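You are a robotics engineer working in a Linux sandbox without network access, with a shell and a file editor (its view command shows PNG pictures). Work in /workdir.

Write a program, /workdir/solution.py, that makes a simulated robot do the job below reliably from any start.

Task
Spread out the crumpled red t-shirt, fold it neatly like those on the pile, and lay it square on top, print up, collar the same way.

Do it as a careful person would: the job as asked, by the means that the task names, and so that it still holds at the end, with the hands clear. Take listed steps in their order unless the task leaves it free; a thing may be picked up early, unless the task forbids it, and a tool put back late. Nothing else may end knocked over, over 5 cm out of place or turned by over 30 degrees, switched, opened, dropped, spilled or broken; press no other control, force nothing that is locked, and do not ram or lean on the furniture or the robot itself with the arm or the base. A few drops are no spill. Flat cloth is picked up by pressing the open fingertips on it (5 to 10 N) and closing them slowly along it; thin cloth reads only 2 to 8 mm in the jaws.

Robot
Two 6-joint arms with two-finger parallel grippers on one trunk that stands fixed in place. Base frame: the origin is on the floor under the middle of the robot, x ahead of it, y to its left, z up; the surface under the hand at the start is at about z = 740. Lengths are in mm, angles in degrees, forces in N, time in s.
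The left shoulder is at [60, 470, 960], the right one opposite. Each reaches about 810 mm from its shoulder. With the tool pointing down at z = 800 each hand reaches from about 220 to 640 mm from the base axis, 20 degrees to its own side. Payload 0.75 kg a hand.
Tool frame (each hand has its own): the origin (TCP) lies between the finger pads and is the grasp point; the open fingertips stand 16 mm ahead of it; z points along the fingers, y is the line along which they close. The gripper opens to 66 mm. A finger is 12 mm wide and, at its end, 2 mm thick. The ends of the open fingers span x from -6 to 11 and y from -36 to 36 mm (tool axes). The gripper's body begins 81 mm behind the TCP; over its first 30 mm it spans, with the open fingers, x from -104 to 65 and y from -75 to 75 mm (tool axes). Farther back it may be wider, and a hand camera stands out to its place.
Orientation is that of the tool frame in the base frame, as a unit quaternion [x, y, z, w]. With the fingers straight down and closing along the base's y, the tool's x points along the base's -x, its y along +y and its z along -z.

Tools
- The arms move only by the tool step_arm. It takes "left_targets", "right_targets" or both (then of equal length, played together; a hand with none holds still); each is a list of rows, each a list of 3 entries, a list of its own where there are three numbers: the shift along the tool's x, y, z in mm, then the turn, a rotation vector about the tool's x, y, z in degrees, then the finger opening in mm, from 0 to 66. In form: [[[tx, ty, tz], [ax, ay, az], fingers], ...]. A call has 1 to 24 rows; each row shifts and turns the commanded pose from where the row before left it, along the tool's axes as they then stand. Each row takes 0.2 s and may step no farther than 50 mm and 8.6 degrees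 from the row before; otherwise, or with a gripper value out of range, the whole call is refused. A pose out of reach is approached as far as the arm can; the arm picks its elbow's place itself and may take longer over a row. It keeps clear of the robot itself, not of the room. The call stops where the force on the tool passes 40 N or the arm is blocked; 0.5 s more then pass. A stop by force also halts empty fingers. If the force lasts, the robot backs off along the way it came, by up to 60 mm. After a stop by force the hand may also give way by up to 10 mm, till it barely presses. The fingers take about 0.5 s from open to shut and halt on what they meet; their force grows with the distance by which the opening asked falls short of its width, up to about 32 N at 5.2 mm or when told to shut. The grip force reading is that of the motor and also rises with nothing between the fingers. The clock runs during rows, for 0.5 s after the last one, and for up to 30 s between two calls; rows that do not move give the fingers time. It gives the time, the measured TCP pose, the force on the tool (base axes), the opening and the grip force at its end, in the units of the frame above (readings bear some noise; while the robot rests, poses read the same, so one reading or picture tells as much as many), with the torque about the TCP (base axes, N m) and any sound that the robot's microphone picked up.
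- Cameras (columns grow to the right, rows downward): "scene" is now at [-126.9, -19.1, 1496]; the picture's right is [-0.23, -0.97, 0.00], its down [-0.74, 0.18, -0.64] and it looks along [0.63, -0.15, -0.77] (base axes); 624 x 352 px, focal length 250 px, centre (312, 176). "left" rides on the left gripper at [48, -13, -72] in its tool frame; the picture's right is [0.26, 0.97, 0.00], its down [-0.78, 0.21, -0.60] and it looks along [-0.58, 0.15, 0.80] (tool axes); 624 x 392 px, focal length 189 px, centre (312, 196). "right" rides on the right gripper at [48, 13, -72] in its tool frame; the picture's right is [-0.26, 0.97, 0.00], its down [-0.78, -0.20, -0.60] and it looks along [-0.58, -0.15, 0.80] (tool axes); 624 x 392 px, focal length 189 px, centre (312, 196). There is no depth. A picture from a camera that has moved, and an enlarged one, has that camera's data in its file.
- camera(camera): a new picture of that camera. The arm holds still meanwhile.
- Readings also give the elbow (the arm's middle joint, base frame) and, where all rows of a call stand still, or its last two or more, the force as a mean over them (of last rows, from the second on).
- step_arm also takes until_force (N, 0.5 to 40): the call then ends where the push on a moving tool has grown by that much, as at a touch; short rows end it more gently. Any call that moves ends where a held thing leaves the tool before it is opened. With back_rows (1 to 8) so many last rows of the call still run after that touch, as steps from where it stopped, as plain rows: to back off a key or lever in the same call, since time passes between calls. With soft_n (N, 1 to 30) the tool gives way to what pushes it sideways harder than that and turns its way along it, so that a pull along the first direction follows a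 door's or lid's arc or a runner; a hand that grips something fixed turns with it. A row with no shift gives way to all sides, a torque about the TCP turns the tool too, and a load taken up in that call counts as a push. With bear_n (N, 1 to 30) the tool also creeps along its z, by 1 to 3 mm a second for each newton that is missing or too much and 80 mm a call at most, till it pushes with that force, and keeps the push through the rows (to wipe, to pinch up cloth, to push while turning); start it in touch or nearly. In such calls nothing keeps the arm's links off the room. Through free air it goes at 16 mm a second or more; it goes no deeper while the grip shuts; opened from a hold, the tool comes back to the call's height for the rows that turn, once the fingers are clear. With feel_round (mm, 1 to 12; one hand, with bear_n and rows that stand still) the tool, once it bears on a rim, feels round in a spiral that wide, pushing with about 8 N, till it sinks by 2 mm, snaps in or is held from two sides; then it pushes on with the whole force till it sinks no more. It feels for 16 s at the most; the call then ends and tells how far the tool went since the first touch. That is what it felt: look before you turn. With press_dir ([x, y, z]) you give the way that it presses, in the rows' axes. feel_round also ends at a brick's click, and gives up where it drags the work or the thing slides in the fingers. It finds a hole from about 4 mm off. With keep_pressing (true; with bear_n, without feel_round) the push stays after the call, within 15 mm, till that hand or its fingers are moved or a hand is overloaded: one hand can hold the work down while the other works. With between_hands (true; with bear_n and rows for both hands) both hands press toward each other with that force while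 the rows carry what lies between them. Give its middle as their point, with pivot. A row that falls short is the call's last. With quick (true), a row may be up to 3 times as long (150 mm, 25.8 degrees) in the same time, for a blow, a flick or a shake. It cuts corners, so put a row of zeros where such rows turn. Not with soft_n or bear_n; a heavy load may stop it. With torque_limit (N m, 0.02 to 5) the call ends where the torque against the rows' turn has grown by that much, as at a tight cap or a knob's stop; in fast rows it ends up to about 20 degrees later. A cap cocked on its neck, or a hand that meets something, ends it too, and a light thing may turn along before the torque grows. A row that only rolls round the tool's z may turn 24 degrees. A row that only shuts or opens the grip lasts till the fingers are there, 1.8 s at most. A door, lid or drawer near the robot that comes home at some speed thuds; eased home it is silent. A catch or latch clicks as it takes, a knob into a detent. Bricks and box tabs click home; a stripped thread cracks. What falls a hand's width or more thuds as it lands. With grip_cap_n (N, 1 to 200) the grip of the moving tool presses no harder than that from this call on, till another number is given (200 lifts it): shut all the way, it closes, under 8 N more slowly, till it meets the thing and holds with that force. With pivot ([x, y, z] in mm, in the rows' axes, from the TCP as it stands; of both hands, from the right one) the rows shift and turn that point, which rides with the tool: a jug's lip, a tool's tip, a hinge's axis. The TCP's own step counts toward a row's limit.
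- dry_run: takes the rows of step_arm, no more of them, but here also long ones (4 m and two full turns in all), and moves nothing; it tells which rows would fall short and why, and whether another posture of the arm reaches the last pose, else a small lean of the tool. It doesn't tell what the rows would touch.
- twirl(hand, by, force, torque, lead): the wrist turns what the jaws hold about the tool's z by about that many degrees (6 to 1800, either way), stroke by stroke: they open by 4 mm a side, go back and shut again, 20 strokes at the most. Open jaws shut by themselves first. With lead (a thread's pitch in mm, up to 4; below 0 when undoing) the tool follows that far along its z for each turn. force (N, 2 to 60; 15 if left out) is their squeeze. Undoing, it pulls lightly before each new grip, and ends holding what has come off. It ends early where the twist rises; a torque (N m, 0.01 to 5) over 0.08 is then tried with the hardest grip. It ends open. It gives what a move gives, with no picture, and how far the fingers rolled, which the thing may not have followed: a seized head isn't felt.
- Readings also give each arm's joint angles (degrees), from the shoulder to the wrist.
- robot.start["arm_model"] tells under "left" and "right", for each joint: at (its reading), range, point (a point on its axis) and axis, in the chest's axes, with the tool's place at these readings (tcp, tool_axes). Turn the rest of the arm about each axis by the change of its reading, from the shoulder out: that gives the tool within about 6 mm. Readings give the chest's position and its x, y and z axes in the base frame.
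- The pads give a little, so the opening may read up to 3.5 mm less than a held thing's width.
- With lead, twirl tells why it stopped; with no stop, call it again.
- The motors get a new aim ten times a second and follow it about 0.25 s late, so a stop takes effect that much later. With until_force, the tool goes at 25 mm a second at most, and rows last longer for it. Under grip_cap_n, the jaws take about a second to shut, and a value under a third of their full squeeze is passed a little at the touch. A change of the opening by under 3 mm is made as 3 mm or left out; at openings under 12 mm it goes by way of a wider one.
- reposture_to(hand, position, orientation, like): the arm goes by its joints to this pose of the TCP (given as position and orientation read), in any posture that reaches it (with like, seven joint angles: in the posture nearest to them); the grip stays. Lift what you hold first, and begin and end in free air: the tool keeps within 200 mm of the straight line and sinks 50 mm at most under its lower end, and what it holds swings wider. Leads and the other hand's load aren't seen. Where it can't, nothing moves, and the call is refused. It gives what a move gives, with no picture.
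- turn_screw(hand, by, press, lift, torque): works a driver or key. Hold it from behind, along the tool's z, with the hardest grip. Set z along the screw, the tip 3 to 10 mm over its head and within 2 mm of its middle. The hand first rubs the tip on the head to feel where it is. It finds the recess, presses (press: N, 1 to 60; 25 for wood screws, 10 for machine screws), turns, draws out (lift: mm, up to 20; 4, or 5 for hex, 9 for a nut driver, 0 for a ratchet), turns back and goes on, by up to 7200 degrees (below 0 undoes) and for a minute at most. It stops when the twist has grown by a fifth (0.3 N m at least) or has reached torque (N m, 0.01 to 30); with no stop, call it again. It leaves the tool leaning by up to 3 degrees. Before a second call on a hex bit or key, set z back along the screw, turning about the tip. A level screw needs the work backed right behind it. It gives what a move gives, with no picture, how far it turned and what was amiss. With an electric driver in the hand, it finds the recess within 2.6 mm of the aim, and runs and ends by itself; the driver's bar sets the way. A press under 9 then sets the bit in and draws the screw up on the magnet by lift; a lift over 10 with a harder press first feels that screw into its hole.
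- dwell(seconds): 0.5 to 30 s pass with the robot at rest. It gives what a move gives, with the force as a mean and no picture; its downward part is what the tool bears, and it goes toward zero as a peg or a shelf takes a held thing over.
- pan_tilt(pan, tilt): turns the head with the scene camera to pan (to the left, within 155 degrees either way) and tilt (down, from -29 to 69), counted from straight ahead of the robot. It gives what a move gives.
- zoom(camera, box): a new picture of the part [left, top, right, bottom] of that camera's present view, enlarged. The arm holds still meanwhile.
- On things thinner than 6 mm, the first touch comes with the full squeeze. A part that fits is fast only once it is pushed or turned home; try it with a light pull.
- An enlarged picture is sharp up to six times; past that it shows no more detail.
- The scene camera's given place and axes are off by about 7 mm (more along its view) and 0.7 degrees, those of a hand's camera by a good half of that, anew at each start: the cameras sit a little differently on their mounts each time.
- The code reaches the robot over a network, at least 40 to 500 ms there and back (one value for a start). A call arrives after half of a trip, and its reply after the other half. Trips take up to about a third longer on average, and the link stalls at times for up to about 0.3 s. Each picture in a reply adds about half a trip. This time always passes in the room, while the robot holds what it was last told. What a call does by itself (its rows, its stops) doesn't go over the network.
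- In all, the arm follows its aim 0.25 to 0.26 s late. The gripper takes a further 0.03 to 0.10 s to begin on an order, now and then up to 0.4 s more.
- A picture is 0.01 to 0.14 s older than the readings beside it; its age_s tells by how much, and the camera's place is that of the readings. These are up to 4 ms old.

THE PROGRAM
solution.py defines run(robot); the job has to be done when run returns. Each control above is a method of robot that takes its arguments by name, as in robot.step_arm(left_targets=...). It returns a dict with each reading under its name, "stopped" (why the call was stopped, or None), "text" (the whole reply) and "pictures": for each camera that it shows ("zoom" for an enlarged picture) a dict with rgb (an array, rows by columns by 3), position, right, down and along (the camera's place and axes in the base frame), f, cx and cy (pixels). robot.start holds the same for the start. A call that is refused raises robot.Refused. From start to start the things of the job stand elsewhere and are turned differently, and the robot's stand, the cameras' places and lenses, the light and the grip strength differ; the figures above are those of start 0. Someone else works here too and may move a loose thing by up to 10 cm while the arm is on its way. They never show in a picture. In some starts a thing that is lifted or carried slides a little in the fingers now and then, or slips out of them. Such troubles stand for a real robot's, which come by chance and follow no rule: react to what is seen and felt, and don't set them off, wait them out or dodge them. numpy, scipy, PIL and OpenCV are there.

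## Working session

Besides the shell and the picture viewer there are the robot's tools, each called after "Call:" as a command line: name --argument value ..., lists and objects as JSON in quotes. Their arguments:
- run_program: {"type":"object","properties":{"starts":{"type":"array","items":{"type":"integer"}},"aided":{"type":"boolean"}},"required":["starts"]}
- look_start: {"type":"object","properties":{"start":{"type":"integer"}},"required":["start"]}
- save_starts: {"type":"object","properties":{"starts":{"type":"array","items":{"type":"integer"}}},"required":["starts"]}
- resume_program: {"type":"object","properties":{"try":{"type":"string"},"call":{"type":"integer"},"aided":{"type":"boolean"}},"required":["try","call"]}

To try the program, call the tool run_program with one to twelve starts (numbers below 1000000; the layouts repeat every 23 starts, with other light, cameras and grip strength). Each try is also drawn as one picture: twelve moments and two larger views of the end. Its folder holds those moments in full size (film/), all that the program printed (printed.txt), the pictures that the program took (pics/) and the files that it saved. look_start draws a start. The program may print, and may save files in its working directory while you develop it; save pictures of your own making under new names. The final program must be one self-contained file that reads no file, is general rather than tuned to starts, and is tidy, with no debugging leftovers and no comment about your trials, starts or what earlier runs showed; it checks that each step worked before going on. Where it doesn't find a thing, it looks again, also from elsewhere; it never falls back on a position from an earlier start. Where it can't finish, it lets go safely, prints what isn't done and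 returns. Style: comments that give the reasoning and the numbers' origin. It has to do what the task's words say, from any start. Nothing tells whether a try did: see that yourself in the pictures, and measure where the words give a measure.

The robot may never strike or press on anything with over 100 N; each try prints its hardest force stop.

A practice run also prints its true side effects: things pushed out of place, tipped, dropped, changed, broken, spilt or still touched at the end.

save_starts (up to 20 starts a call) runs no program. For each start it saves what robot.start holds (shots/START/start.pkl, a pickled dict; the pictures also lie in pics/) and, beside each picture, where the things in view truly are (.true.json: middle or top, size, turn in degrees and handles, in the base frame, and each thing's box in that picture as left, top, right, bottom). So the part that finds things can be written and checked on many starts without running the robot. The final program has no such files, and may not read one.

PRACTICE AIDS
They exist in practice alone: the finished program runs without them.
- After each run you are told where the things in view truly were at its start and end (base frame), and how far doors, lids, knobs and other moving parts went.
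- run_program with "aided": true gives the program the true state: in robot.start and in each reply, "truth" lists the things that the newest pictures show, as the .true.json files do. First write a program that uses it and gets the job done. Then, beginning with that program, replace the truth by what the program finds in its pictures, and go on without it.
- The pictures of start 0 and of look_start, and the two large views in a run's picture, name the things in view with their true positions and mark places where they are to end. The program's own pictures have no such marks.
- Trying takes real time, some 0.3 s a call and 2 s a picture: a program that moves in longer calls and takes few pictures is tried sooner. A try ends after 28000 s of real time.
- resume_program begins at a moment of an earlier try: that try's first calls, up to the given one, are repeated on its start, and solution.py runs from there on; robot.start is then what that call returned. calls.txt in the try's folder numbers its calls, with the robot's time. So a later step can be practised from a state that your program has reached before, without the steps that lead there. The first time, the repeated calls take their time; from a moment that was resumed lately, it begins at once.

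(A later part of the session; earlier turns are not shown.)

```bash
cd /workdir; cat src/b_vision.py; cat src/dev_log.py; cat build.sh final.sh; cat exp/real.py exp/full.py; ls exp tools
```

```text
# ---------------------------------------------------------------- pictures

CELL = 2.                            # mm to a pixel of a plan view
CORNER = np.array([190., -560])      # base x, y of a plan view's first pixel
PLAN = CORNER + CELL * np.moveaxis(np.indices((300, 540)), 0, -1)   # base x, y of every pixel


class Picture:
    """A picture with its camera; fix turns the camera's axes by what calibration has found."""

    def __init__(self, data, fix=Rot.identity()):
        self.rgb = np.ascontiguousarray(data['rgb'])
        self.place = vec(data['position'])
        self.axes = fix.apply([data['right'], data['down'], data['along']])
        self.focal, self.centre = data['f'], vec(data['cx'], data['cy'])

    def project(self, points):
        seen = (np.asarray(points, float) - self.place) @ self.axes.T
        return self.centre + self.focal * seen[..., :2] / seen[..., 2:]

    def ray(self, pixel):
        return unit(vec((pixel - self.centre) / self.focal, 1) @ self.axes)

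    def sample(self, points):
        """The colours seen at a grid of points; black outside the picture."""
        pixels = (self.project(points) - 0.5).astype(np.float32)
        return cv2.remap(self.rgb, pixels[..., 0], pixels[..., 1], cv2.INTER_LINEAR)

    def plan(self, height):
        """The picture as seen from straight above, true for what lies at this height."""
        return self.sample(np.dstack([PLAN, np.full(PLAN.shape[:2], height)]))


def channels(rgb):
    return np.moveaxis(cv2.GaussianBlur(rgb.astype(np.float32), (0, 0), 0.7), -1, 0)


def is_red(rgb):
    """In any light the shirt's green lies a tenth of the way from its blue to its red, the wood's half way."""
    red, green, blue = channels(rgb)
    return (green < np.minimum(0.76 * red, red - 18)) & (green - blue < 0.29 * (red - blue))


def is_green(rgb):
    red, green, blue = channels(rgb)
    return (green > 25) & (green > 1.05 * red) & (green > 1.12 * blue)


def disc(radius):
    return cv2.getStructuringElement(cv2.MORPH_ELLIPSE, (2 * radius + 1,) * 2)


def opened(mask, radius):
    return cv2.morphologyEx(mask.astype(np.uint8), cv2.MORPH_OPEN, disc(radius)) > 0


def closed(mask, radius):
    return cv2.morphologyEx(mask.astype(np.uint8), cv2.MORPH_CLOSE, disc(radius)) > 0


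def largest(mask):
    labels, count = ndimage.label(mask)
    return labels == 1 + np.argmax(np.bincount(labels.ravel())[1:]) if count else mask


def area(mask):
    return mask.sum() * CELL ** 2


def at_points(plan, points):
    """A plan view's values at base x, y."""
    index = (np.asarray(points, float) - CORNER) / CELL
    return ndimage.map_coordinates(plan, np.moveaxis(np.atleast_2d(index), -1, 0), float, order=1, mode='nearest')


def outline(mask):
    """The outer boundary of a plan mask, in base x, y."""
    contours, _ = cv2.findContours(mask.astype(np.uint8), cv2.RETR_EXTERNAL, cv2.CHAIN_APPROX_NONE)
    return CORNER + CELL * max(contours, key=len)[:, 0, ::-1]


def shirt_in(rgb):
    """Masks of the shirt and of its green print; green that lies mostly outside the red's hull is something else."""
    labels, _ = ndimage.label(opened(is_red(rgb), 1))
    sizes = np.bincount(labels.ravel(), labels.ravel() > 0)
    red = (sizes > max(0.08 * sizes.max(), 0))[labels]       # an arm may cut the shirt in two
    printed, hull = np.zeros_like(red), np.zeros(red.shape, np.uint8)
    if red.any():
        cv2.fillConvexPoly(hull, cv2.convexHull(np.argwhere(red)[:, ::-1]), 1)
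    labels, _ = ndimage.label(closed(is_green(rgb), 3) & ~red)
    for label in np.flatnonzero(np.bincount(labels.ravel())[1:] > 12) + 1:
        if hull[labels == label].mean() > 0.7:
            printed |= labels == label
    return ndimage.binary_fill_holes(closed(red | printed, 2)), printed


class Frame:
    """A place and heading on the table: v runs along the heading, u to the left of it."""

    def __init__(self, origin, heading):
        self.origin, self.heading = vec(origin), wrap(heading)
        self.axes = np.array([direction(heading + 90), direction(heading)])

    def place(self, u, v):
        return self.origin + np.stack(np.broadcast_arrays(u, v), -1) @ self.axes

    def local(self, points):
        return (points - self.origin) @ self.axes.T

    def carried(self, before, after):
        """This frame as it would stand if it rode on another one that moves."""
        return Frame(after.place(*before.local(self.origin)), self.heading + after.heading - before.heading)


# ---------------------------------------------------------------- the shirt

# Points of the flat shirt's outline, measured in plan views: u from the middle line, v from the hem.
SLEEVE_TIP, SEAM = vec(255, 320), vec(148, 390)
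FLAT_AREA = 146000.


class Sight:
    """The shirt as one picture shows it on the table."""

    def __init__(self, picture, height=TABLE + 4):
        self.picture, self.height = picture, height
        plan = picture.plan(height)
        self.mask, self.printed = shirt_in(plan)
        self.cut_off = (ndimage.binary_dilation(self.mask, iterations=2) & ~plan.any(2)).any()
        inside = self.mask.astype(np.uint8)
        self.depth = CELL * (cv2.distanceTransform(inside, cv2.DIST_L2, 5)
                             - cv2.distanceTransform(1 - inside, cv2.DIST_L2, 5) + 0.5 - inside)

    def lies_beside(self, before):
        """Whether cloth shows well outside the outline of an earlier sight."""
        return area(opened(self.mask & (before.depth < -14), 3)) > 900

    def edge(self, start, way):
        """The last point with cloth on a ray of up to 300 mm; its start if there is none."""
        points = start + np.arange(300)[:, None] * way
        return points[np.flatnonzero(vec(1, at_points(self.depth, points[1:])) > 0).max()]

    def sides(self, frame, vs):
        """The outline's left and right points, each as the median of those at these distances along a frame."""
        return np.array([np.median([self.edge(frame.place(0, v), sign * frame.axes[0]) for v in vs], 0) for sign in (1, -1)])

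    def inward(self, point):
        """The way from a point toward the cloth around it."""
        around = PLAN[self.mask & (np.linalg.norm(PLAN - point, axis=2) < 30 + max(at_points(self.depth, point)[0], 0))]
        return unit(around.mean(0) - point + 1e-6) if len(around) else vec(0, 0)

    def corners(self):
        """The outline, and how blunt it is at each point: the share of cloth in circles of 12 to 50 mm about it."""
        # The print's pale dots would cut notches into an edge that runs through it.
        edge, cloth = outline(self.mask), cv2.dilate(self.printed.astype(np.float32), disc(10)) + self.mask
        return edge, np.mean([at_points(cv2.filter2D(cloth, -1, disc(r) / disc(r).sum()), edge) for r in (6, 10, 16, 25)], 0)

    def within(self, point, depth):
        """The nearest point that lies so deep inside the outline."""
        deep = PLAN[self.depth >= min(depth, self.depth.max())]
        return deep[np.argmin(np.linalg.norm(deep - point, axis=1))]

    def locate(self, shape, rough):
        """The frame near a rough one in which a piece of outline fits best, or None; points over 8 mm off count as hidden."""
        shifts = np.mgrid[-45:46:3, -45:46:3].reshape(2, -1).T
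        fits = []
        for turn in np.arange(-21, 21.1, 1.5):
            points = Frame(rough.origin, rough.heading + turn).place(*shape.T)
            misfit = np.minimum(abs(at_points(self.depth, points + shifts[:, None])), 8).mean(1)
            fits.append((misfit.min(), Frame(rough.origin + shifts[misfit.argmin()], rough.heading + turn)))
        misfit, frame = min(fits, key=lambda each: each[0])
        LOG('misfit', round(misfit, 1))  #DEV
        return frame if misfit < 6 else None

    def walk(self, point, distances):
        """The points so far on along the outline: anticlockwise, or clockwise for negative distances."""
        edge = ndimage.gaussian_filter1d(outline(self.mask), 1.2, axis=0, mode='wrap')
        if cv2.contourArea(edge.astype(np.float32), oriented=True) < 0:
            edge = edge[::-1]
        edge = np.roll(edge, -np.argmin(np.linalg.norm(edge - point, axis=1)), 0)
        gone = vec(0, np.cumsum(np.linalg.norm(np.diff(edge, axis=0), axis=1)))
        return np.stack([np.interp(distances, gone, each, period=gone[-1] + CELL) for each in edge.T], -1)

    def find_body(self):
        """Of a shirt with its hem away from the robot, the frame that runs from there midway between its sides."""
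        cloth = PLAN[self.mask]
        line = Frame(cloth.mean(0) + [230, 0], 180)
        for _ in range(2):
            low, high = (self.sides(line, vs).mean(0) for vs in ((60, 80, 100), (160, 180, 200)))
            line = Frame(self.edge(high, unit(low - high + [1e-6, 0])), bearing(high - low))
        return line

    def find_neck(self):
        """The neckband's left and right end on such a shirt: two spikes, 98 to 116 apart, near the middle line's end."""
        body = self.find_body()
        along = np.arange(-200, 201, 2)
        edge = self.walk(self.edge(body.place(0, 250), body.axes[1]), along)

        def turn(reach):
            heading = bearing((np.roll(edge, -reach, 0) - edge).T)
            return wrap(heading - np.roll(heading, reach))

        # A spike turns sharply within 10 mm, and unlike a corner has turned back again within 32.
        spike = np.minimum(turn(5) - 0.6 * np.maximum(turn(16), 0), 40)
        pairs = np.array([(first, first + apart) for apart in range(49, 59) for first in range(16, len(edge) - 16 - apart)])
        merit = spike[pairs].min(1) + 0.3 * spike[pairs].max(1) - 0.12 * abs(along[pairs].mean(1))
        return edge[pairs[merit.argmax()]]

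    def find_seams(self):
        """For each hand, where a sleeve's seam meets the shoulder's edge; None if the shoulders do not show.

        Cloth bends but does not stretch, so a seam lies a known way along the outline: 100 from the neckband's end.
        """
        if area(self.mask) > 0.8 * FLAT_AREA:
            return {hand: self.walk(end, -100 * SIDE[hand]) for hand, end in zip(HANDS, self.find_neck())}
        # From a sleeve's tip that trails they lie 128 and up to 430 on; only that edge runs so far without a corner.
        edge, found = outline(self.mask), []
        for hand in HANDS:
            tip = edge[np.argmax(edge @ [-1, 0.7 * SIDE[hand]])]
            cuff, cut, near, neck, end, *beyond = self.walk(tip, SIDE[hand] * vec(-40, 40, 128, 200, 400, range(430, 330, -5)))
            sharp, straight, reach = np.linalg.norm([cuff - cut, neck - tip, end - tip], axis=1)
            LOG('chain', hand, round(sharp), round(straight), round(reach))  #DEV
            if sharp < 68 and straight > 186 and reach > 342:
                # Ridges take up some of that way, but the other sleeve points straight away from the robot.
                far = next((point for point in beyond if point[0] < edge[:, 0].max() - 118), beyond[-1])
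                found.append((reach, {hand: near, OTHER[hand]: far}))
        return max(found, key=lambda each: each[0])[1] if found else None


# ---------------------------------------------------------------- folded shirts

PILE_TOP = TABLE + 62                # three folded shirts of about 21 mm
PILE_SIZE = vec(175, 215)            # of its top face, across and along; the rounded edges add 7 all round
NEAT_SIZE = PILE_SIZE + 14
SEEN_SIZE = NEAT_SIZE - [0, 14]      # up to the middle of the collar, where fit_box puts the far side
CORNERS = NEAT_SIZE / 2 * [[1, 1], [1, -1], [-1, -1], [-1, 1]]


def fit_box(mask, rough, straight=2):
    """Frame and size of the rectangle that a folded shirt fills, with a heading near a rough one.

    The heading is taken from so many of its sides, in the order right, left, near.
    """
    edge = outline(mask)

    def sides(heading):
        """Per side, the offsets of the outline's points along its middle part."""
        local = Frame(edge.mean(0), heading).local(edge)
        part = 2 * (local - local.min(0)) / np.ptp(local, axis=0) - 1
        return [local[(abs(part[:, 1 - axis]) < 0.75) & (sign * part[:, axis] > 0.55), axis] for axis in (0, 1) for sign in (-1, 1)]

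    def roughness(heading):
        return sum(abs(side - np.median(side)).mean() if len(side) else np.inf for side in sides(heading)[:straight])

    heading = min(rough + np.arange(-15, 15.1, 0.5), key=roughness)
    right, left, near, far = (np.median(side) if len(side) else 0 for side in sides(heading))
    low, high = vec(right, near), vec(left, far)
    return Frame(Frame(edge.mean(0), heading).place(*(low + high) / 2), heading), high - low


def sticks_out(mask, frame, size):
    """How far a mask passes the right, left and near side of a rectangle; at the far side stands the collar."""
    u, v = frame.local(outline(mask)).T
    return max(abs(u).max() - size[0] / 2, -v.min() - size[1] / 2)


def is_neat(mask, frame, size, doubt):
    """Whether a folded shirt meets the task's measures: 25 mm in size, and 15 mm for what sticks out."""
    return abs(size - SEEN_SIZE).max() <= 25 + doubt and sticks_out(mask, frame, size) <= 15 + doubt


def find_pile(picture):
    """The frame at the middle of the pile's top shirt, heading for its collar; None if it is not in full view."""
    plan = picture.plan(PILE_TOP - 8)     # the outline seen is that of the rounded edge, a little under the top
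    top = largest(opened(ndimage.binary_fill_holes(closed(largest(opened(is_green(plan), 2)), 1)), 6))
    if not 0.75 < area(top) / PILE_SIZE.prod() < 1.25:
        return None
    extent, angle = cv2.minAreaRect(outline(top).astype(np.float32))[1:]
    pile, size = fit_box(top, angle + (90 if extent[1] > extent[0] else 0))
    if abs(size - PILE_SIZE).max() > 22:
        return None
    # The print's pale dots and bow lie toward the fold, away from the collar.
    red = channels(plan)[0]
    pale = top & (red > 1.6 * np.median(red[top])) & (ndimage.distance_transform_edt(top) > 6)
    if pale.any() and pile.local(PLAN[pale])[:, 1].mean() > 0:
        return Frame(pile.origin, pile.heading + 180)
    return pile


# ---------------------------------------------------------------- the robot and the table in pictures

def find_fingertip(picture, empty, tip, rot):
    """The pixel of a shut gripper's tip, given the same view without it; None if it is not near where it is read."""
    expected = picture.project(tip)
    along = unit(expected - picture.project(tip - rot.apply([0, 0, 30])))
    now, before = channels(picture.rgb), channels(empty.rgb)
    # The black fingers leave under half of the light that the table or the shirt gave; their shadow leaves more.
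    nearby = np.hypot(*(np.indices(now.shape[1:]) - expected[::-1, None, None])) < 40
    finger = largest(nearby & (now[0] < 0.5 * before[0]))
    pixels = np.argwhere(finger)[:, ::-1] + 0.5
    if len(pixels) < 60:
        return None
    ahead = pixels @ along
    found = pixels[ahead > ahead.max() - 1.5].mean(0)
    return found if np.linalg.norm(found - expected) < 32 else None


def find_near_edge(sight):
    """The least x at which the table is seen: it ends there, or the robot's grey plate hides the rest."""
    red, _, blue = channels(sight.picture.plan(TABLE))
    free = (abs(PLAN[0, :, 1] - 60) < 230) & (sight.depth[:70].max(0) < -20)
    warmth = np.median((red - blue)[:70, free], axis=1)
    return PLAN[np.flatnonzero(vec(0, warmth) < 0.55 * np.median(warmth[50:])).max(), 0, 0]


# ---- dev logging
import time as _time, pickle as _pickle, os as _os
_T=[_time.time()]
def LOG(*a):
    with open('log.txt','a') as f: print(*a,file=f)
class Spy:
    def __init__(s,robot): s.r=robot; s.start=robot.start; s.Refused=robot.Refused; s.n=0; s.clock=robot.start['clock']; s.limit=s.clock+320; s.truth(robot.start)
    def truth(s,r):
        for t in r.get('truth') or []:
            if 'own_corners' in t: s.shirt=t; LOG('     truth',np.array(t['own_corners']).astype(int).tolist(),'neck',np.array(t['neck']).astype(int).tolist(),'open',t['lies_open'],'top',t['top_z'],'centre',t['centre'],'corners',np.array(t['corners']).astype(int).tolist())
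        P=[(np.array(t['centre']).astype(int).tolist(),t['yaw']) for t in sorted(r.get('truth') or [],key=lambda t:-t['centre'][2]) if t['name'].startswith('folded')]
        if P and P!=s.__dict__.get('pile'): s.pile=P; LOG('     green',*P)
    def __getattr__(s,name):
        def call(**kw):
            import sys
            if s.clock>s.limit: raise SystemError('dev time limit')
            r=getattr(s.r,name)(**kw); s.n+=1; s.clock=r.get('clock') or s.clock
            fr=sys._getframe(1); who=[]
            while fr and len(who)<2:
                if fr.f_code.co_name not in('play','move','run','<module>'): who.append(fr.f_code.co_name)
                fr=fr.f_back
            line=f"{s.n} t={r.get('clock','')} real={_time.time()-_T[0]:.0f} {name} {'<'.join(who)}"; _T[0]=_time.time()
            if name=='step_arm':
                for h in HANDS:
                    if h+'_targets' in kw:
                        tip=np.array(r[h+'_position'])+Rot.from_quat(r[h+'_orientation']).apply(TIP)
                        line+=f" | {h[0]} {tip.round().astype(int).tolist()} F{np.round(r[h+'_contact_force']).astype(int).tolist()} gap {r[h+'_finger_gap']}/{r[h+'_grip_force']:.0f} w{np.round(r[h+'_joint angles'][4:]).astype(int).tolist()}"
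                extra=[l for l in r['text'].split('\n') if not l.startswith(('left_','right_','chest','head','clock','stops so far','left joints','right joints'))]
                if extra or r['stopped']: line+=f"\n    !! {r['stopped']} {extra}"
            LOG(line); s.truth(r); return r
        return call
def dump(j): _pickle.dump(dict(fix=j.fix.as_rotvec(),pile=(j.pile.origin,j.pile.heading),near=j.near,middle=j.middle,view=j.view.__dict__),open('state.pkl','wb'))
def restore(robot,run):
    import glob
    d=_pickle.load(open(glob.glob('/workdir/runs/'+run+'*/state.pkl')[0],'rb')); j=Job(robot)
    j.fix=Rot.from_rotvec(d['fix']); j.home=j.pile=Frame(*d['pile']); j.near=d['near']; j.middle=d['middle']; j.view=Picture.__new__(Picture); j.view.__dict__=d['view']
    dump(j); return j
def variant():
    import fcntl
    with open('/workdir/exp/queue','r+') as f:
        fcntl.flock(f,fcntl.LOCK_EX); L=f.read().strip().split('\n'); f.seek(0); f.truncate(); f.write('\n'.join(L[1:]+L[:1])+'\n')
    LOG('variant',L[0]); print(L[0]); return eval('dict('+L[0]+')')
def SNAP(j,low=(200,-520,740),high=(620,200,1050)): j.zoom(low,high)
def strip(s,f,vs=range(20,420,55)): LOG('   widths',[(v,)+tuple(round(f.local(s.edge(f.place(0,v),sg*f.axes[0]))[0]) for sg in(-1,1)) for v in vs])
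def HOVER(j,goals):
    for h,g in goals.items():
        j.robot.camera(camera=h); LOG('hover',h,g.tip.round(1).tolist(),j.arms.tip(h).round(1).tolist())
#!/bin/bash
cd /workdir; cat src/[a-c]_*.py src/dev_log.py exp/$1.py > solution.py; python -m py_compile solution.py
#!/bin/bash
cd /workdir; cat src/[a-c]_*.py | grep -v '#DEV$' > solution.py; python -m py_compile solution.py
def run(robot):
    robot=Spy(robot); robot.limit+=260; j=Job(robot)
    try: j.do()
    except SystemError as e: print(e)
def run(robot):
    robot=Spy(robot); robot.limit+=30; j=Job(robot); j.restarts=2
    try: j.do()
    except SystemError as e: print(e)
exp:
a_motion_044.py
a_motion_045.py
b_vision_038.py
b_vision_041.py
base.py
c1.py
c_job_024.py
c_job_025.py
c_job_026.py
c_job_027.py
c_job_028.py
c_job_029.py
c_job_030.py
c_job_031.py
c_job_035.py
c_job_036.py
c_job_037.py
c_job_038.py
c_job_041.py
c_job_044.py
c_job_045.py
c_job_047.py
c_job_052.py
e1.py
e2.py
e3.py
e33.py
e35.py
e36.py
e39.py
e4.py
e5.py
e53.py
e54.py
e6.py
full.py
full2.py
j1.py
j2.py
j3.py
j4.py
j5.py
p1.py
push.py
queue
real.py
src_055

tools:
all.py
chain.py
dry.py
dry2.py
end.py
fake.py
half.py
ik.py
kin.py
kin2.py
lays.py
lib.py
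log.sh
looks.py
multi.py
neck.py
orth.py
plan.py
press.py
push.sh
seams.py
see.py
sel.py
sheet.py
sleeve.py
stage.py
starts.py
tips.py
tr.py
trail.py
vis.py
```

```bash
cd /workdir; for r in runs/03[1-9]* runs/04* runs/05*; do if [ -f $r/log.txt ] && grep -q "^tail" $r/log.txt; then echo "=== $r"; awk '/^tail/{c=16} c>0{print; c--}' $r/log.txt | grep -v "truth\|green\|zoom\|!! None \[\]" | sed -e 's/real=[0-9]* step_arm//' -e 's/np.float64//g' -e 's/ w\[[-0-9, ]*\]//g' -e 's/\(\.[0-9]\)[0-9]*/\1/g' | cut -c1-190 | head -11; fi; done
```

```text
=== runs/037_start20
tail 141.1 grip [579.6  -2.5] span 143.7
248 t=425.2  pinch<lay_on_pile | l [560, 78, 801] F[-10, 8, 3] gap 65.9/0 | r [602, -84, 801] F[-4, -2, 1] gap 65.9/0
    !! None ['stops so far: 2, the hardest at 40 N']
250 t=426.5  press_and_shut<pinch | l [565, 74, 756] F[-10, 8, 7] gap 65.9/0 | r [601, -81, 752] F[-3, -3, 8] gap 65.9/0
    !! None ['stops so far: 2, the hardest at 40 N']
251 t=427.8  press_and_shut<pinch | l [571, 65, 748] F[-8, 8, 7] gap 20.4/0 | r [603, -68, 748] F[3, 4, 7] gap 7.8/5
    !! None ['stops so far: 2, the hardest at 40 N']
252 t=430.6  carry<lay_on_pile | l [474, 51, 957] F[0, -2, -6] gap 7.8/9 | r [510, -87, 958] F[0, 3, -5] gap 7.4/5
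    !! None ['stops so far: 2, the hardest at 40 N']
=== runs/043_start16
tail 133.6 grip [555.7 -15.7] span 122.9
143 t=223.0  pinch<lay_on_pile | l [531, 61, 801] F[-7, 6, 2] gap 65.7/0 | r [579, -87, 806] F[-5, -3, 2] gap 65.9/0
145 t=224.1  press_and_shut<pinch | l [531, 54, 762] F[-8, 10, 3] gap 65.7/0 | r [581, -85, 762] F[-1, 0, 2] gap 65.9/0
146 t=224.8  press_and_shut<pinch | l [532, 54, 753] F[-8, 7, 4] gap 65.7/0 | r [581, -84, 756] F[-9, -6, 10] gap 65.9/0
147 t=225.6  press_and_shut<pinch | l [535, 51, 752] F[-8, 8, 11] gap 65.3/0 | r [581, -84, 756] F[-13, -8, 10] gap 65.9/0
148 t=226.9  press_and_shut<pinch | l [538, 43, 742] F[-7, 8, 7] gap 16.8/2 | r [586, -76, 754] F[-5, -5, 11] gap 8.0/15
149 t=227.7  press_and_shut<pinch | l [537, 39, 744] F[1, -1, 7] gap 6.7/24 | r [586, -76, 754] F[-5, -4, 10] gap 8.0/15
150 t=230.5  carry<lay_on_pile | l [446, 25, 951] F[0, -1, -6] gap 6.3/22 | r [487, -93, 952] F[0, 0, -6] gap 7.3/12
=== runs/043_start7
tail 142.2 grip [534.2 -36.5] span 136.3
105 t=187.6  pinch<lay_on_pile | l [526, 41, 805] F[-5, 5, 3] gap 65.9/0 | r [543, -113, 805] F[-9, -6, 2] gap 65.9/0
107 t=189.2  press_and_shut<pinch | l [527, 39, 761] F[-7, 9, 4] gap 65.9/0 | r [545, -109, 766] F[2, 1, 3] gap 65.9/0
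108 t=190.3  press_and_shut<pinch | l [527, 38, 754] F[-8, 9, 5] gap 65.9/0 | r [544, -109, 757] F[2, 0, 2] gap 65.9/0
109 t=191.2  press_and_shut<pinch | l [529, 36, 754] F[-12, 12, 11] gap 65.9/1 | r [545, -108, 754] F[-3, -3, 12] gap 65.9/0
110 t=193.1  press_and_shut<pinch | l [529, 20, 747] F[-6, 4, 9] gap 8.6/31 | r [546, -98, 750] F[-6, -3, 11] gap 5.0/31
111 t=196.1  carry<lay_on_pile | l [438, 21, 960] F[1, -2, -5] gap 8.3/31 | r [451, -110, 964] F[0, 0, -5] gap 5.0/31
=== runs/044_start0
tail 144.2 grip [528.4  20.9] span 124.7
114 t=192.9  pinch<lay_on_pile | l [521, 95, 807] F[-3, 4, 3] gap 66.0/0 | r [538, -53, 807] F[-5, -4, 3] gap 66.0/0
116 t=194.4  press_and_shut<pinch | l [520, 93, 764] F[-3, 4, 3] gap 66.0/0 | r [539, -52, 761] F[-8, -7, 4] gap 66.0/0
117 t=195.3  press_and_shut<pinch | l [521, 92, 758] F[-6, 6, 9] gap 66.0/0 | r [539, -51, 754] F[-12, -11, 8] gap 66.0/0
118 t=197.1  press_and_shut<pinch | l [523, 78, 752] F[-7, 6, 11] gap 7.6/28 | r [543, -38, 751] F[-8, -7, 10] gap 4.4/32
119 t=200.1  carry<lay_on_pile | l [430, 77, 967] F[1, -2, -5] gap 7.2/26 | r [446, -46, 967] F[0, 2, -5] gap 4.3/32
pile at [ 363. -214.] 0
=== runs/044_start20
tail 156.7 grip [5.3e+02 1.4e-01] span 117.2
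106 t=167.0  pinch<lay_on_pile | l [527, 70, 801] F[-8, 7, 2] gap 65.9/0 | r [545, -65, 811] F[-4, -3, 2] gap 65.9/0
108 t=168.1  press_and_shut<pinch | l [532, 66, 763] F[-9, 8, 3] gap 65.9/0 | r [547, -64, 760] F[-3, -2, 4] gap 65.9/0
109 t=168.8  press_and_shut<pinch | l [532, 65, 754] F[-8, 7, 4] gap 65.9/0 | r [547, -64, 753] F[-4, -3, 4] gap 65.9/0
110 t=169.6  press_and_shut<pinch | l [534, 63, 753] F[-13, 12, 12] gap 65.9/0 | r [548, -63, 752] F[-4, -4, 13] gap 65.9/0
111 t=171.3  press_and_shut<pinch | l [538, 52, 746] F[-5, 5, 8] gap 6.3/12 | r [549, -53, 748] F[-8, -7, 8] gap 8.9/11
112 t=174.1  carry<lay_on_pile | l [440, 52, 977] F[-1, 0, -6] gap 6.3/11 | r [454, -58, 982] F[1, 1, -5] gap 7.8/8
=== runs/045_start13
tail 144.7 grip [554.0  43.7] span 107.5
103 t=165.0  pinch<lay_on_pile | l [528, 117, 804] F[-7, 5, 3] gap 65.5/0 | r [580, -29, 806] F[-10, -7, 2] gap 65.9/0
105 t=166.8  press_and_shut<pinch | l [528, 115, 761] F[-4, 2, 4] gap 65.1/0 | r [582, -27, 764] F[-4, -2, 2] gap 65.7/0
    !! stopped in row 3 (right hand): the force on the tool passed its limit at 40 N (the readings are from after the stop); the commanded pose is now the measured one ['stopped in row 3 (ri
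SETBACK lay_on_pile a move ended early: stopped in row 3 (right hand): the force on the tool passed its limit at 40 N (the readings are from after the stop); the commanded pose is now the me
106 t=172.9  let_go<set_down | l [528, 115, 761] F[3, -2, 1] gap 30.2/0 | r [581, -28, 763] F[3, 1, 0] gap 27.9/0
107 t=176.6  step_aside<let_go | l [295, 471, 977] F[8, -1, 1] gap 40.3/0 | r [312, -474, 977] F[8, 0, 1] gap 39.9/0
packet [519.  34.] 14.0 [184. 220.] out 2.8 print 3900.0
tail 143.5 grip [551.8   42.1] span 107.8
111 t=180.4  pinch<lay_on_pile | l [527, 115, 804] F[-7, 5, 2] gap 65.9/0 | r [577, -34, 809] F[-12, -8, 2] gap 65.9/0
113 t=181.8  press_and_shut<pinch | l [528, 113, 762] F[-6, 5, 7] gap 65.9/0 | r [582, -25, 763] F[0, -2, 10] gap 65.9/0
=== runs/046_start30
tail 152.1 grip [528.7  56.3]
103 t=162.9  pinch<lay_on_pile | l [530, 129, 803] F[-8, 5, 3] gap 65.7/0 | r [529, -13, 805] F[-7, -7, 2] gap 65.5/0
105 t=164.1  press_and_shut<pinch | l [530, 126, 767] F[-8, 5, 4] gap 65.7/0 | r [530, -11, 767] F[3, 3, 3] gap 65.5/0
106 t=164.9  press_and_shut<pinch | l [530, 125, 758] F[-7, 4, 5] gap 65.7/0 | r [529, -12, 756] F[-12, -12, 6] gap 65.5/1
107 t=165.7  press_and_shut<pinch | l [532, 124, 758] F[-9, 7, 7] gap 65.7/0 | r [529, -12, 756] F[-15, -13, 11] gap 65.9/1
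108 t=167.5  press_and_shut<pinch | l [536, 112, 747] F[-7, 4, 12] gap 8.2/19 | r [533, 0, 749] F[-9, -8, 9] gap 5.7/26
109 t=170.4  carry<lay_on_pile | l [440, 114, 976] F[1, 0, -5] gap 7.6/18 | r [440, 6, 971] F[1, -1, -5] gap 5.5/26
=== runs/047_start31
tail 144.9 grip [536.3  66.9] {'left': (51.3), 'right': (-71.6)}
130 t=220.2  pinch<lay_on_pile | l [532, 121, 803] F[-7, 4, 3] gap 65.9/0 | r [541, -5, 802] F[-15, -12, 0] gap 65.8/0
132 t= real=2 camera HOVER<pinch
hover left [531.8, 118.0, 740.0] [531.8, 121.3, 803.0]
133 t= real=1 camera HOVER<pinch
hover right [542.6, -4.4, 740.0] [540.8, -5.2, 802.3]
134 t=223.1  press_and_shut<pinch | l [534, 117, 771] F[-8, 5, 8] gap 65.8/0 | r [545, 0, 768] F[4, 3, 3] gap 65.8/0
135 t=224.1  press_and_shut<pinch | l [535, 116, 770] F[-7, 5, 8] gap 65.7/0 | r [546, 0, 760] F[1, 1, 6] gap 65.7/0
136 t=225.1  press_and_shut<pinch | l [536, 115, 770] F[-5, 4, 8] gap 65.7/0 | r [547, 1, 759] F[-14, -12, 12] gap 65.5/0
=== runs/047_start39
tail 141.8 grip [535.9  -7.5] {'left': (69.2), 'right': (-63.6)}
127 t=204.9  pinch<lay_on_pile | l [529, 62, 803] F[-8, 7, 2] gap 65.9/0 | r [544, -76, 803] F[-8, -6, 3] gap 65.9/0
129 t= real=2 camera HOVER<pinch
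hover left [527.4, 61.2, 740.0] [529.1, 62.5, 802.5]
130 t= real=1 camera HOVER<pinch
hover right [543.8, -70.7, 740.0] [544.1, -75.8, 802.7]
131 t=207.4  press_and_shut<pinch | l [529, 60, 768] F[-4, 3, 3] gap 65.9/0 | r [545, -73, 759] F[-12, -8, 3] gap 65.9/0
132 t=208.4  press_and_shut<pinch | l [529, 59, 760] F[1, 0, 4] gap 65.9/0 | r [546, -71, 759] F[-15, -12, 13] gap 65.9/0
133 t=209.4  press_and_shut<pinch | l [531, 57, 757] F[-8, 7, 12] gap 65.2/0 | r [547, -71, 759] F[-13, -10, 9] gap 65.9/0
=== runs/048_start43
tail 156.1 grip [542.4  12.6] {'left': (68.3), 'right': (-65.7)} tops [ 99.5 101.        ]
105 t=182.4  pinch<lay_on_pile | l [533, 84, 800] F[-8, 6, 2] gap 65.7/0 | r [546, -53, 806] F[-11, -9, 2] gap 66.0/0
107 t=183.8  press_and_shut<pinch | l [537, 81, 767] F[-8, 6, 4] gap 65.7/0 | r [550, -51, 762] F[-11, -8, 3] gap 66.0/0
108 t=184.8  press_and_shut<pinch | l [538, 80, 759] F[-9, 7, 5] gap 65.7/0 | r [552, -49, 756] F[-15, -11, 9] gap 66.0/0
109 t=185.7  press_and_shut<pinch | l [540, 77, 759] F[-9, 7, 10] gap 65.4/0 | r [552, -48, 756] F[-14, -12, 9] gap 66.0/0
110 t=186.9  press_and_shut<pinch | l [540, 74, 748] F[8, -8, -1] gap 7.5/29 | r [553, -46, 751] F[2, 3, -1] gap 27.3/2
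    !! stopped in row 3 (right hand): the force on the tool passed its limit at 40 N (the readings are from after the stop); the commanded pose is now the measured one ['stopped in row 3 (ri
SETBACK lay_on_pile a move ended early: stopped in row 3 (right hand): the force on the tool passed its limit at 40 N (the readings are from after the stop); the commanded pose is now the me
111 t=193.6  let_go<set_down | l [539, 70, 751] F[2, -2, 2] gap 30.3/0 | r [550, -42, 752] F[0, 0, 0] gap 30.6/0
tail 155.7 grip [543.2   4.1 ] {'left': (65.1), 'right': (-65.7)} tops [92.1 95.        ]
114 t=201.1  pinch<lay_on_pile | l [541, 74, 807] F[-9, 6, 2] gap 66.0/0 | r [547, -64, 813] F[-8, -6, 2] gap 65.4/0
=== runs/052_start37
tail 143.0 grip [527.0  47.0] {'left': (54.9), 'right': -46} tops [98. 99.]
131 t=209.6  pinch<lay_on_pile | l [512, 101, 797] F[-7, 6, 3] gap 66.0/0 | r [538, -1, 808] F[-8, -8, 2] gap 66.0/0
133 t=210.6  press_and_shut<pinch | l [514, 98, 767] F[-8, 5, 5] gap 66.0/0 | r [539, 5, 767] F[4, 3, 2] gap 66.0/0
134 t=211.4  press_and_shut<pinch | l [517, 96, 766] F[-9, 6, 10] gap 65.7/0 | r [539, 7, 758] F[-1, 0, 6] gap 65.7/0
135 t=213.1  press_and_shut<pinch | l [522, 90, 754] F[-4, 4, 10] gap 8.1/8 | r [541, 18, 747] F[7, 7, 8] gap 7.5/29
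136 t=215.8  carry<lay_on_pile | l [434, 66, 961] F[0, 1, -6] gap 7.2/6 | r [445, 1, 965] F[-2, -2, -6] gap 7.2/28
pile at [ 454. -209.] 0
=== runs/052_start62
tail 130.4 grip [538.4   31.0] {'left': (55.0), 'right': (-72.7)} tops [ 82. 108.]
228 t=346.6  pinch<lay_on_pile | l [528, 85, 800] F[-7, 6, 2] gap 66.0/0 | r [551, -45, 821] F[-9, -6, 1] gap 66.0/0
230 t=347.8  press_and_shut<pinch | l [528, 83, 765] F[-7, 6, 2] gap 66.0/0 | r [552, -40, 764] F[0, -1, 3] gap 66.0/0
231 t=348.6  press_and_shut<pinch | l [531, 82, 758] F[-9, 6, 7] gap 65.8/0 | r [553, -40, 759] F[2, 0, 18] gap 66.0/0
232 t=349.8  press_and_shut<pinch | l [532, 78, 744] F[8, -8, -1] gap 3.8/33 | r [550, -34, 756] F[-5, -2, 3] gap 10.5/12
    !! stopped in row 3 (right hand): the force on the tool passed its limit at 40 N (the readings are from after the stop); the commanded pose is now the measured one ['stopped in row 3 (ri
SETBACK lay_on_pile a move ended early: stopped in row 3 (right hand): the force on the tool passed its limit at 40 N (the readings are from after the stop); the commanded pose is now the me
233 t=350.7  let_go<set_down | l [533, 78, 749] F[8, -7, 1] gap 29.0/0 | r [552, -35, 756] F[-5, -2, 0] gap 29.5/0
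234 t=354.3  step_aside<let_go | l [303, 470, 983] F[8, 0, 1] gap 39.8/0 | r [302, -468, 978] F[8, 0, 2] gap 39.5/0
tail 131.6 grip [540.2  26.6 ] {'left': (47.6), 'right': (-72.7)} tops [ 74.6 105.3]
236 t=357.6  pinch<lay_on_pile | l [532, 78, 810] F[-6, 6, 3] gap 65.8/0 | r [551, -50, 807] F[-12, -10, 2] gap 65.5/0
=== runs/055_start65
tail 148.5 grip [544.4  58.1 ] {'left': (52.8), 'right': (-57.2)} tops [96.2 97.        ]
106 t=161.4  pinch<lay_on_pile | l [542, 111, 798] F[-9, 5, 3] gap 66.0/0 | r [547, -3, 794] F[-15, -14, 0] gap 65.8/0
108 t=162.6  press<press_and_shut | l [545, 108, 772] F[-9, 6, 8] gap 65.7/0 | r [548, 1, 764] F[4, 3, 2] gap 65.8/0
109 t=163.4  press<press_and_shut | l [547, 107, 772] F[-5, 5, 10] gap 65.7/0 | r [550, 4, 759] F[9, 8, 10] gap 65.0/0
110 t=165.1  press<press_and_shut | l [549, 100, 759] F[-4, 4, 10] gap 4.8/24 | r [552, 9, 748] F[5, 4, 8] gap 4.5/24
111 t=167.1  pinch<lay_on_pile | r [552, 16, 762] F[-8, -5, 5] gap 64.5/0
112 t=168.5  pinch<lay_on_pile | r [547, 5, 791] F[4, 4, 1] gap 65.5/0
113 t=169.5  press<press_and_shut | r [549, 9, 768] F[3, 2, 3] gap 65.5/0
114 t=170.4  press<press_and_shut | r [551, 12, 760] F[12, 9, 9] gap 64.6/0
115 t=172.1  press<press_and_shut | r [554, 18, 749] F[0, -2, 8] gap 6.8/4
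116 t=174.9  carry<lay_on_pile | l [457, 94, 967] F[-1, 1, -6] gap 4.6/24 | r [459, 15, 954] F[1, -1, -5] gap 6.1/4
=== runs/056_start64
tail 155.4 grip [527.5  52.7] {'left': (73.5), 'right': (-73.0)} tops [90. 93.] outer [95.5 95.        ] sweeps {'left': (20.4), 'right': (20.3)}
134 t=201.0  pinch<lay_on_pile | l [518, 125, 800] F[-7, 4, 2] gap 65.9/0 | r [532, -26, 799] F[-3, -3, 3] gap 65.9/0
136 t=202.1  press<press_and_shut | l [522, 124, 761] F[-8, 3, 4] gap 65.9/0 | r [532, -22, 754] F[-12, -10, 4] gap 65.9/0
137 t=202.9  press<press_and_shut | l [522, 124, 754] F[-9, 4, 7] gap 65.9/0 | r [534, -19, 754] F[-18, -18, 16] gap 65.9/0
138 t=204.8  press<press_and_shut | l [528, 102, 743] F[-2, 4, 9] gap 6.4/20 | r [536, 4, 747] F[-10, -8, 8] gap 8.0/10
139 t=207.6  carry<lay_on_pile | l [434, 91, 974] F[1, 0, -5] gap 6.1/20 | r [442, 0, 968] F[0, 0, -6] gap 7.4/10
pile at [ 402. -215.] 3
141 t=210.5  carry<steer | l [296, -171, 1018] F[-5, 16, -5] gap 6.1/19 | r [300, -261, 1017] F[6, 6, 2] gap 7.4/10
142 t=211.7  carry<steer | l [305, -174, 957] F[-6, 18, -4] gap 6.1/19 | r [310, -270, 966] F[-1, 0, 4] gap 7.4/10
143 t=213.0  carry<steer | l [379, -171, 915] F[2, -3, 4] gap 6.1/19 | r [379, -267, 909] F[-6, -2, -1] gap 7.4/9
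144 t=214.2  carry<steer | l [438, -161, 845] F[-9, 16, 0] gap 6.1/20 | r [445, -260, 852] F[-7, -2, 1] gap 7.4/10
=== runs/057_start67
tail 141.6 grip [517.4  48.5] {'left': (78.0), 'right': (-81.3)} tops [97.3 90.3] outer [100.         103.3] sweeps {'left': (30.0), 'right': (30.0)}
114 t=188.8  pinch<lay_on_pile | l [506, 128, 801] F[-7, 5, 3] gap 65.6/0 | r [519, -36, 793] F[-6, -6, 2] gap 66.0/0
116 t=190.3  press<press_and_shut | l [511, 124, 760] F[-8, 6, 6] gap 65.6/0 | r [522, -33, 756] F[-8, -8, 4] gap 66.0/0
117 t=191.2  press<press_and_shut | l [512, 123, 760] F[-12, 9, 13] gap 65.8/1 | r [523, -32, 753] F[-14, -13, 12] gap 66.0/0
118 t=193.3  press<press_and_shut | l [518, 93, 750] F[-8, 8, 9] gap 4.4/33 | r [529, -2, 745] F[-10, -12, 8] gap 7.1/13
119 t=194.7  pinch<lay_on_pile | l [519, 87, 763] F[-3, -1, 6] gap 64.9/0
120 t=196.0  pinch<lay_on_pile | l [512, 120, 808] F[2, -2, 4] gap 66.0/0
121 t=197.1  press<press_and_shut | l [511, 126, 761] F[2, -1, 3] gap 66.0/0
122 t=198.1  press<press_and_shut | l [513, 126, 761] F[-9, 6, 17] gap 66.0/0
123 t=199.6  press<press_and_shut | l [517, 94, 747] F[-8, 8, 13] gap 0.0/25
124 t=201.0  pinch<lay_on_pile | l [517, 85, 763] F[1, -4, 10] gap 64.6/0
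=== runs/057_start68
tail 147.9 grip [531.9  29.0] {'left': (70.9), 'right': (-68.0)} tops [78.9 86.        ] outer [92.9 90.        ] sweeps {'left': (18.0), 'right': (22.0)}
142 t=221.7  pinch<lay_on_pile | l [526, 101, 800] F[-4, 4, 2] gap 65.9/0 | r [532, -45, 799] F[-8, -7, 2] gap 65.9/0
144 t=222.8  press<press_and_shut | l [531, 97, 761] F[-8, 5, 5] gap 65.9/0 | r [533, -37, 760] F[-8, -6, 6] gap 65.9/0
145 t=223.5  press<press_and_shut | l [533, 95, 761] F[-9, 4, 9] gap 65.9/0 | r [533, -36, 756] F[-9, -6, 7] gap 65.5/0
146 t=225.4  press<press_and_shut | l [539, 78, 748] F[-7, 6, 11] gap 8.1/20 | r [541, -12, 750] F[-10, -9, 12] gap 4.4/31
147 t=226.7  pinch<lay_on_pile | r [538, -6, 755] F[13, 14, 6] gap 64.8/0
148 t=228.0  pinch<lay_on_pile | r [533, -42, 798] F[2, 2, 1] gap 65.9/0
149 t=229.0  press<press_and_shut | r [533, -39, 761] F[-7, -5, 6] gap 65.5/0
150 t=230.3  press<press_and_shut | r [541, -12, 748] F[-8, -10, 9] gap 3.0/31
151 t=231.1  pinch<lay_on_pile | r [538, -4, 755] F[12, 12, 4] gap 64.8/0
152 t=232.5  pinch<lay_on_pile | r [533, -39, 802] F[3, 2, 2] gap 65.5/0
```

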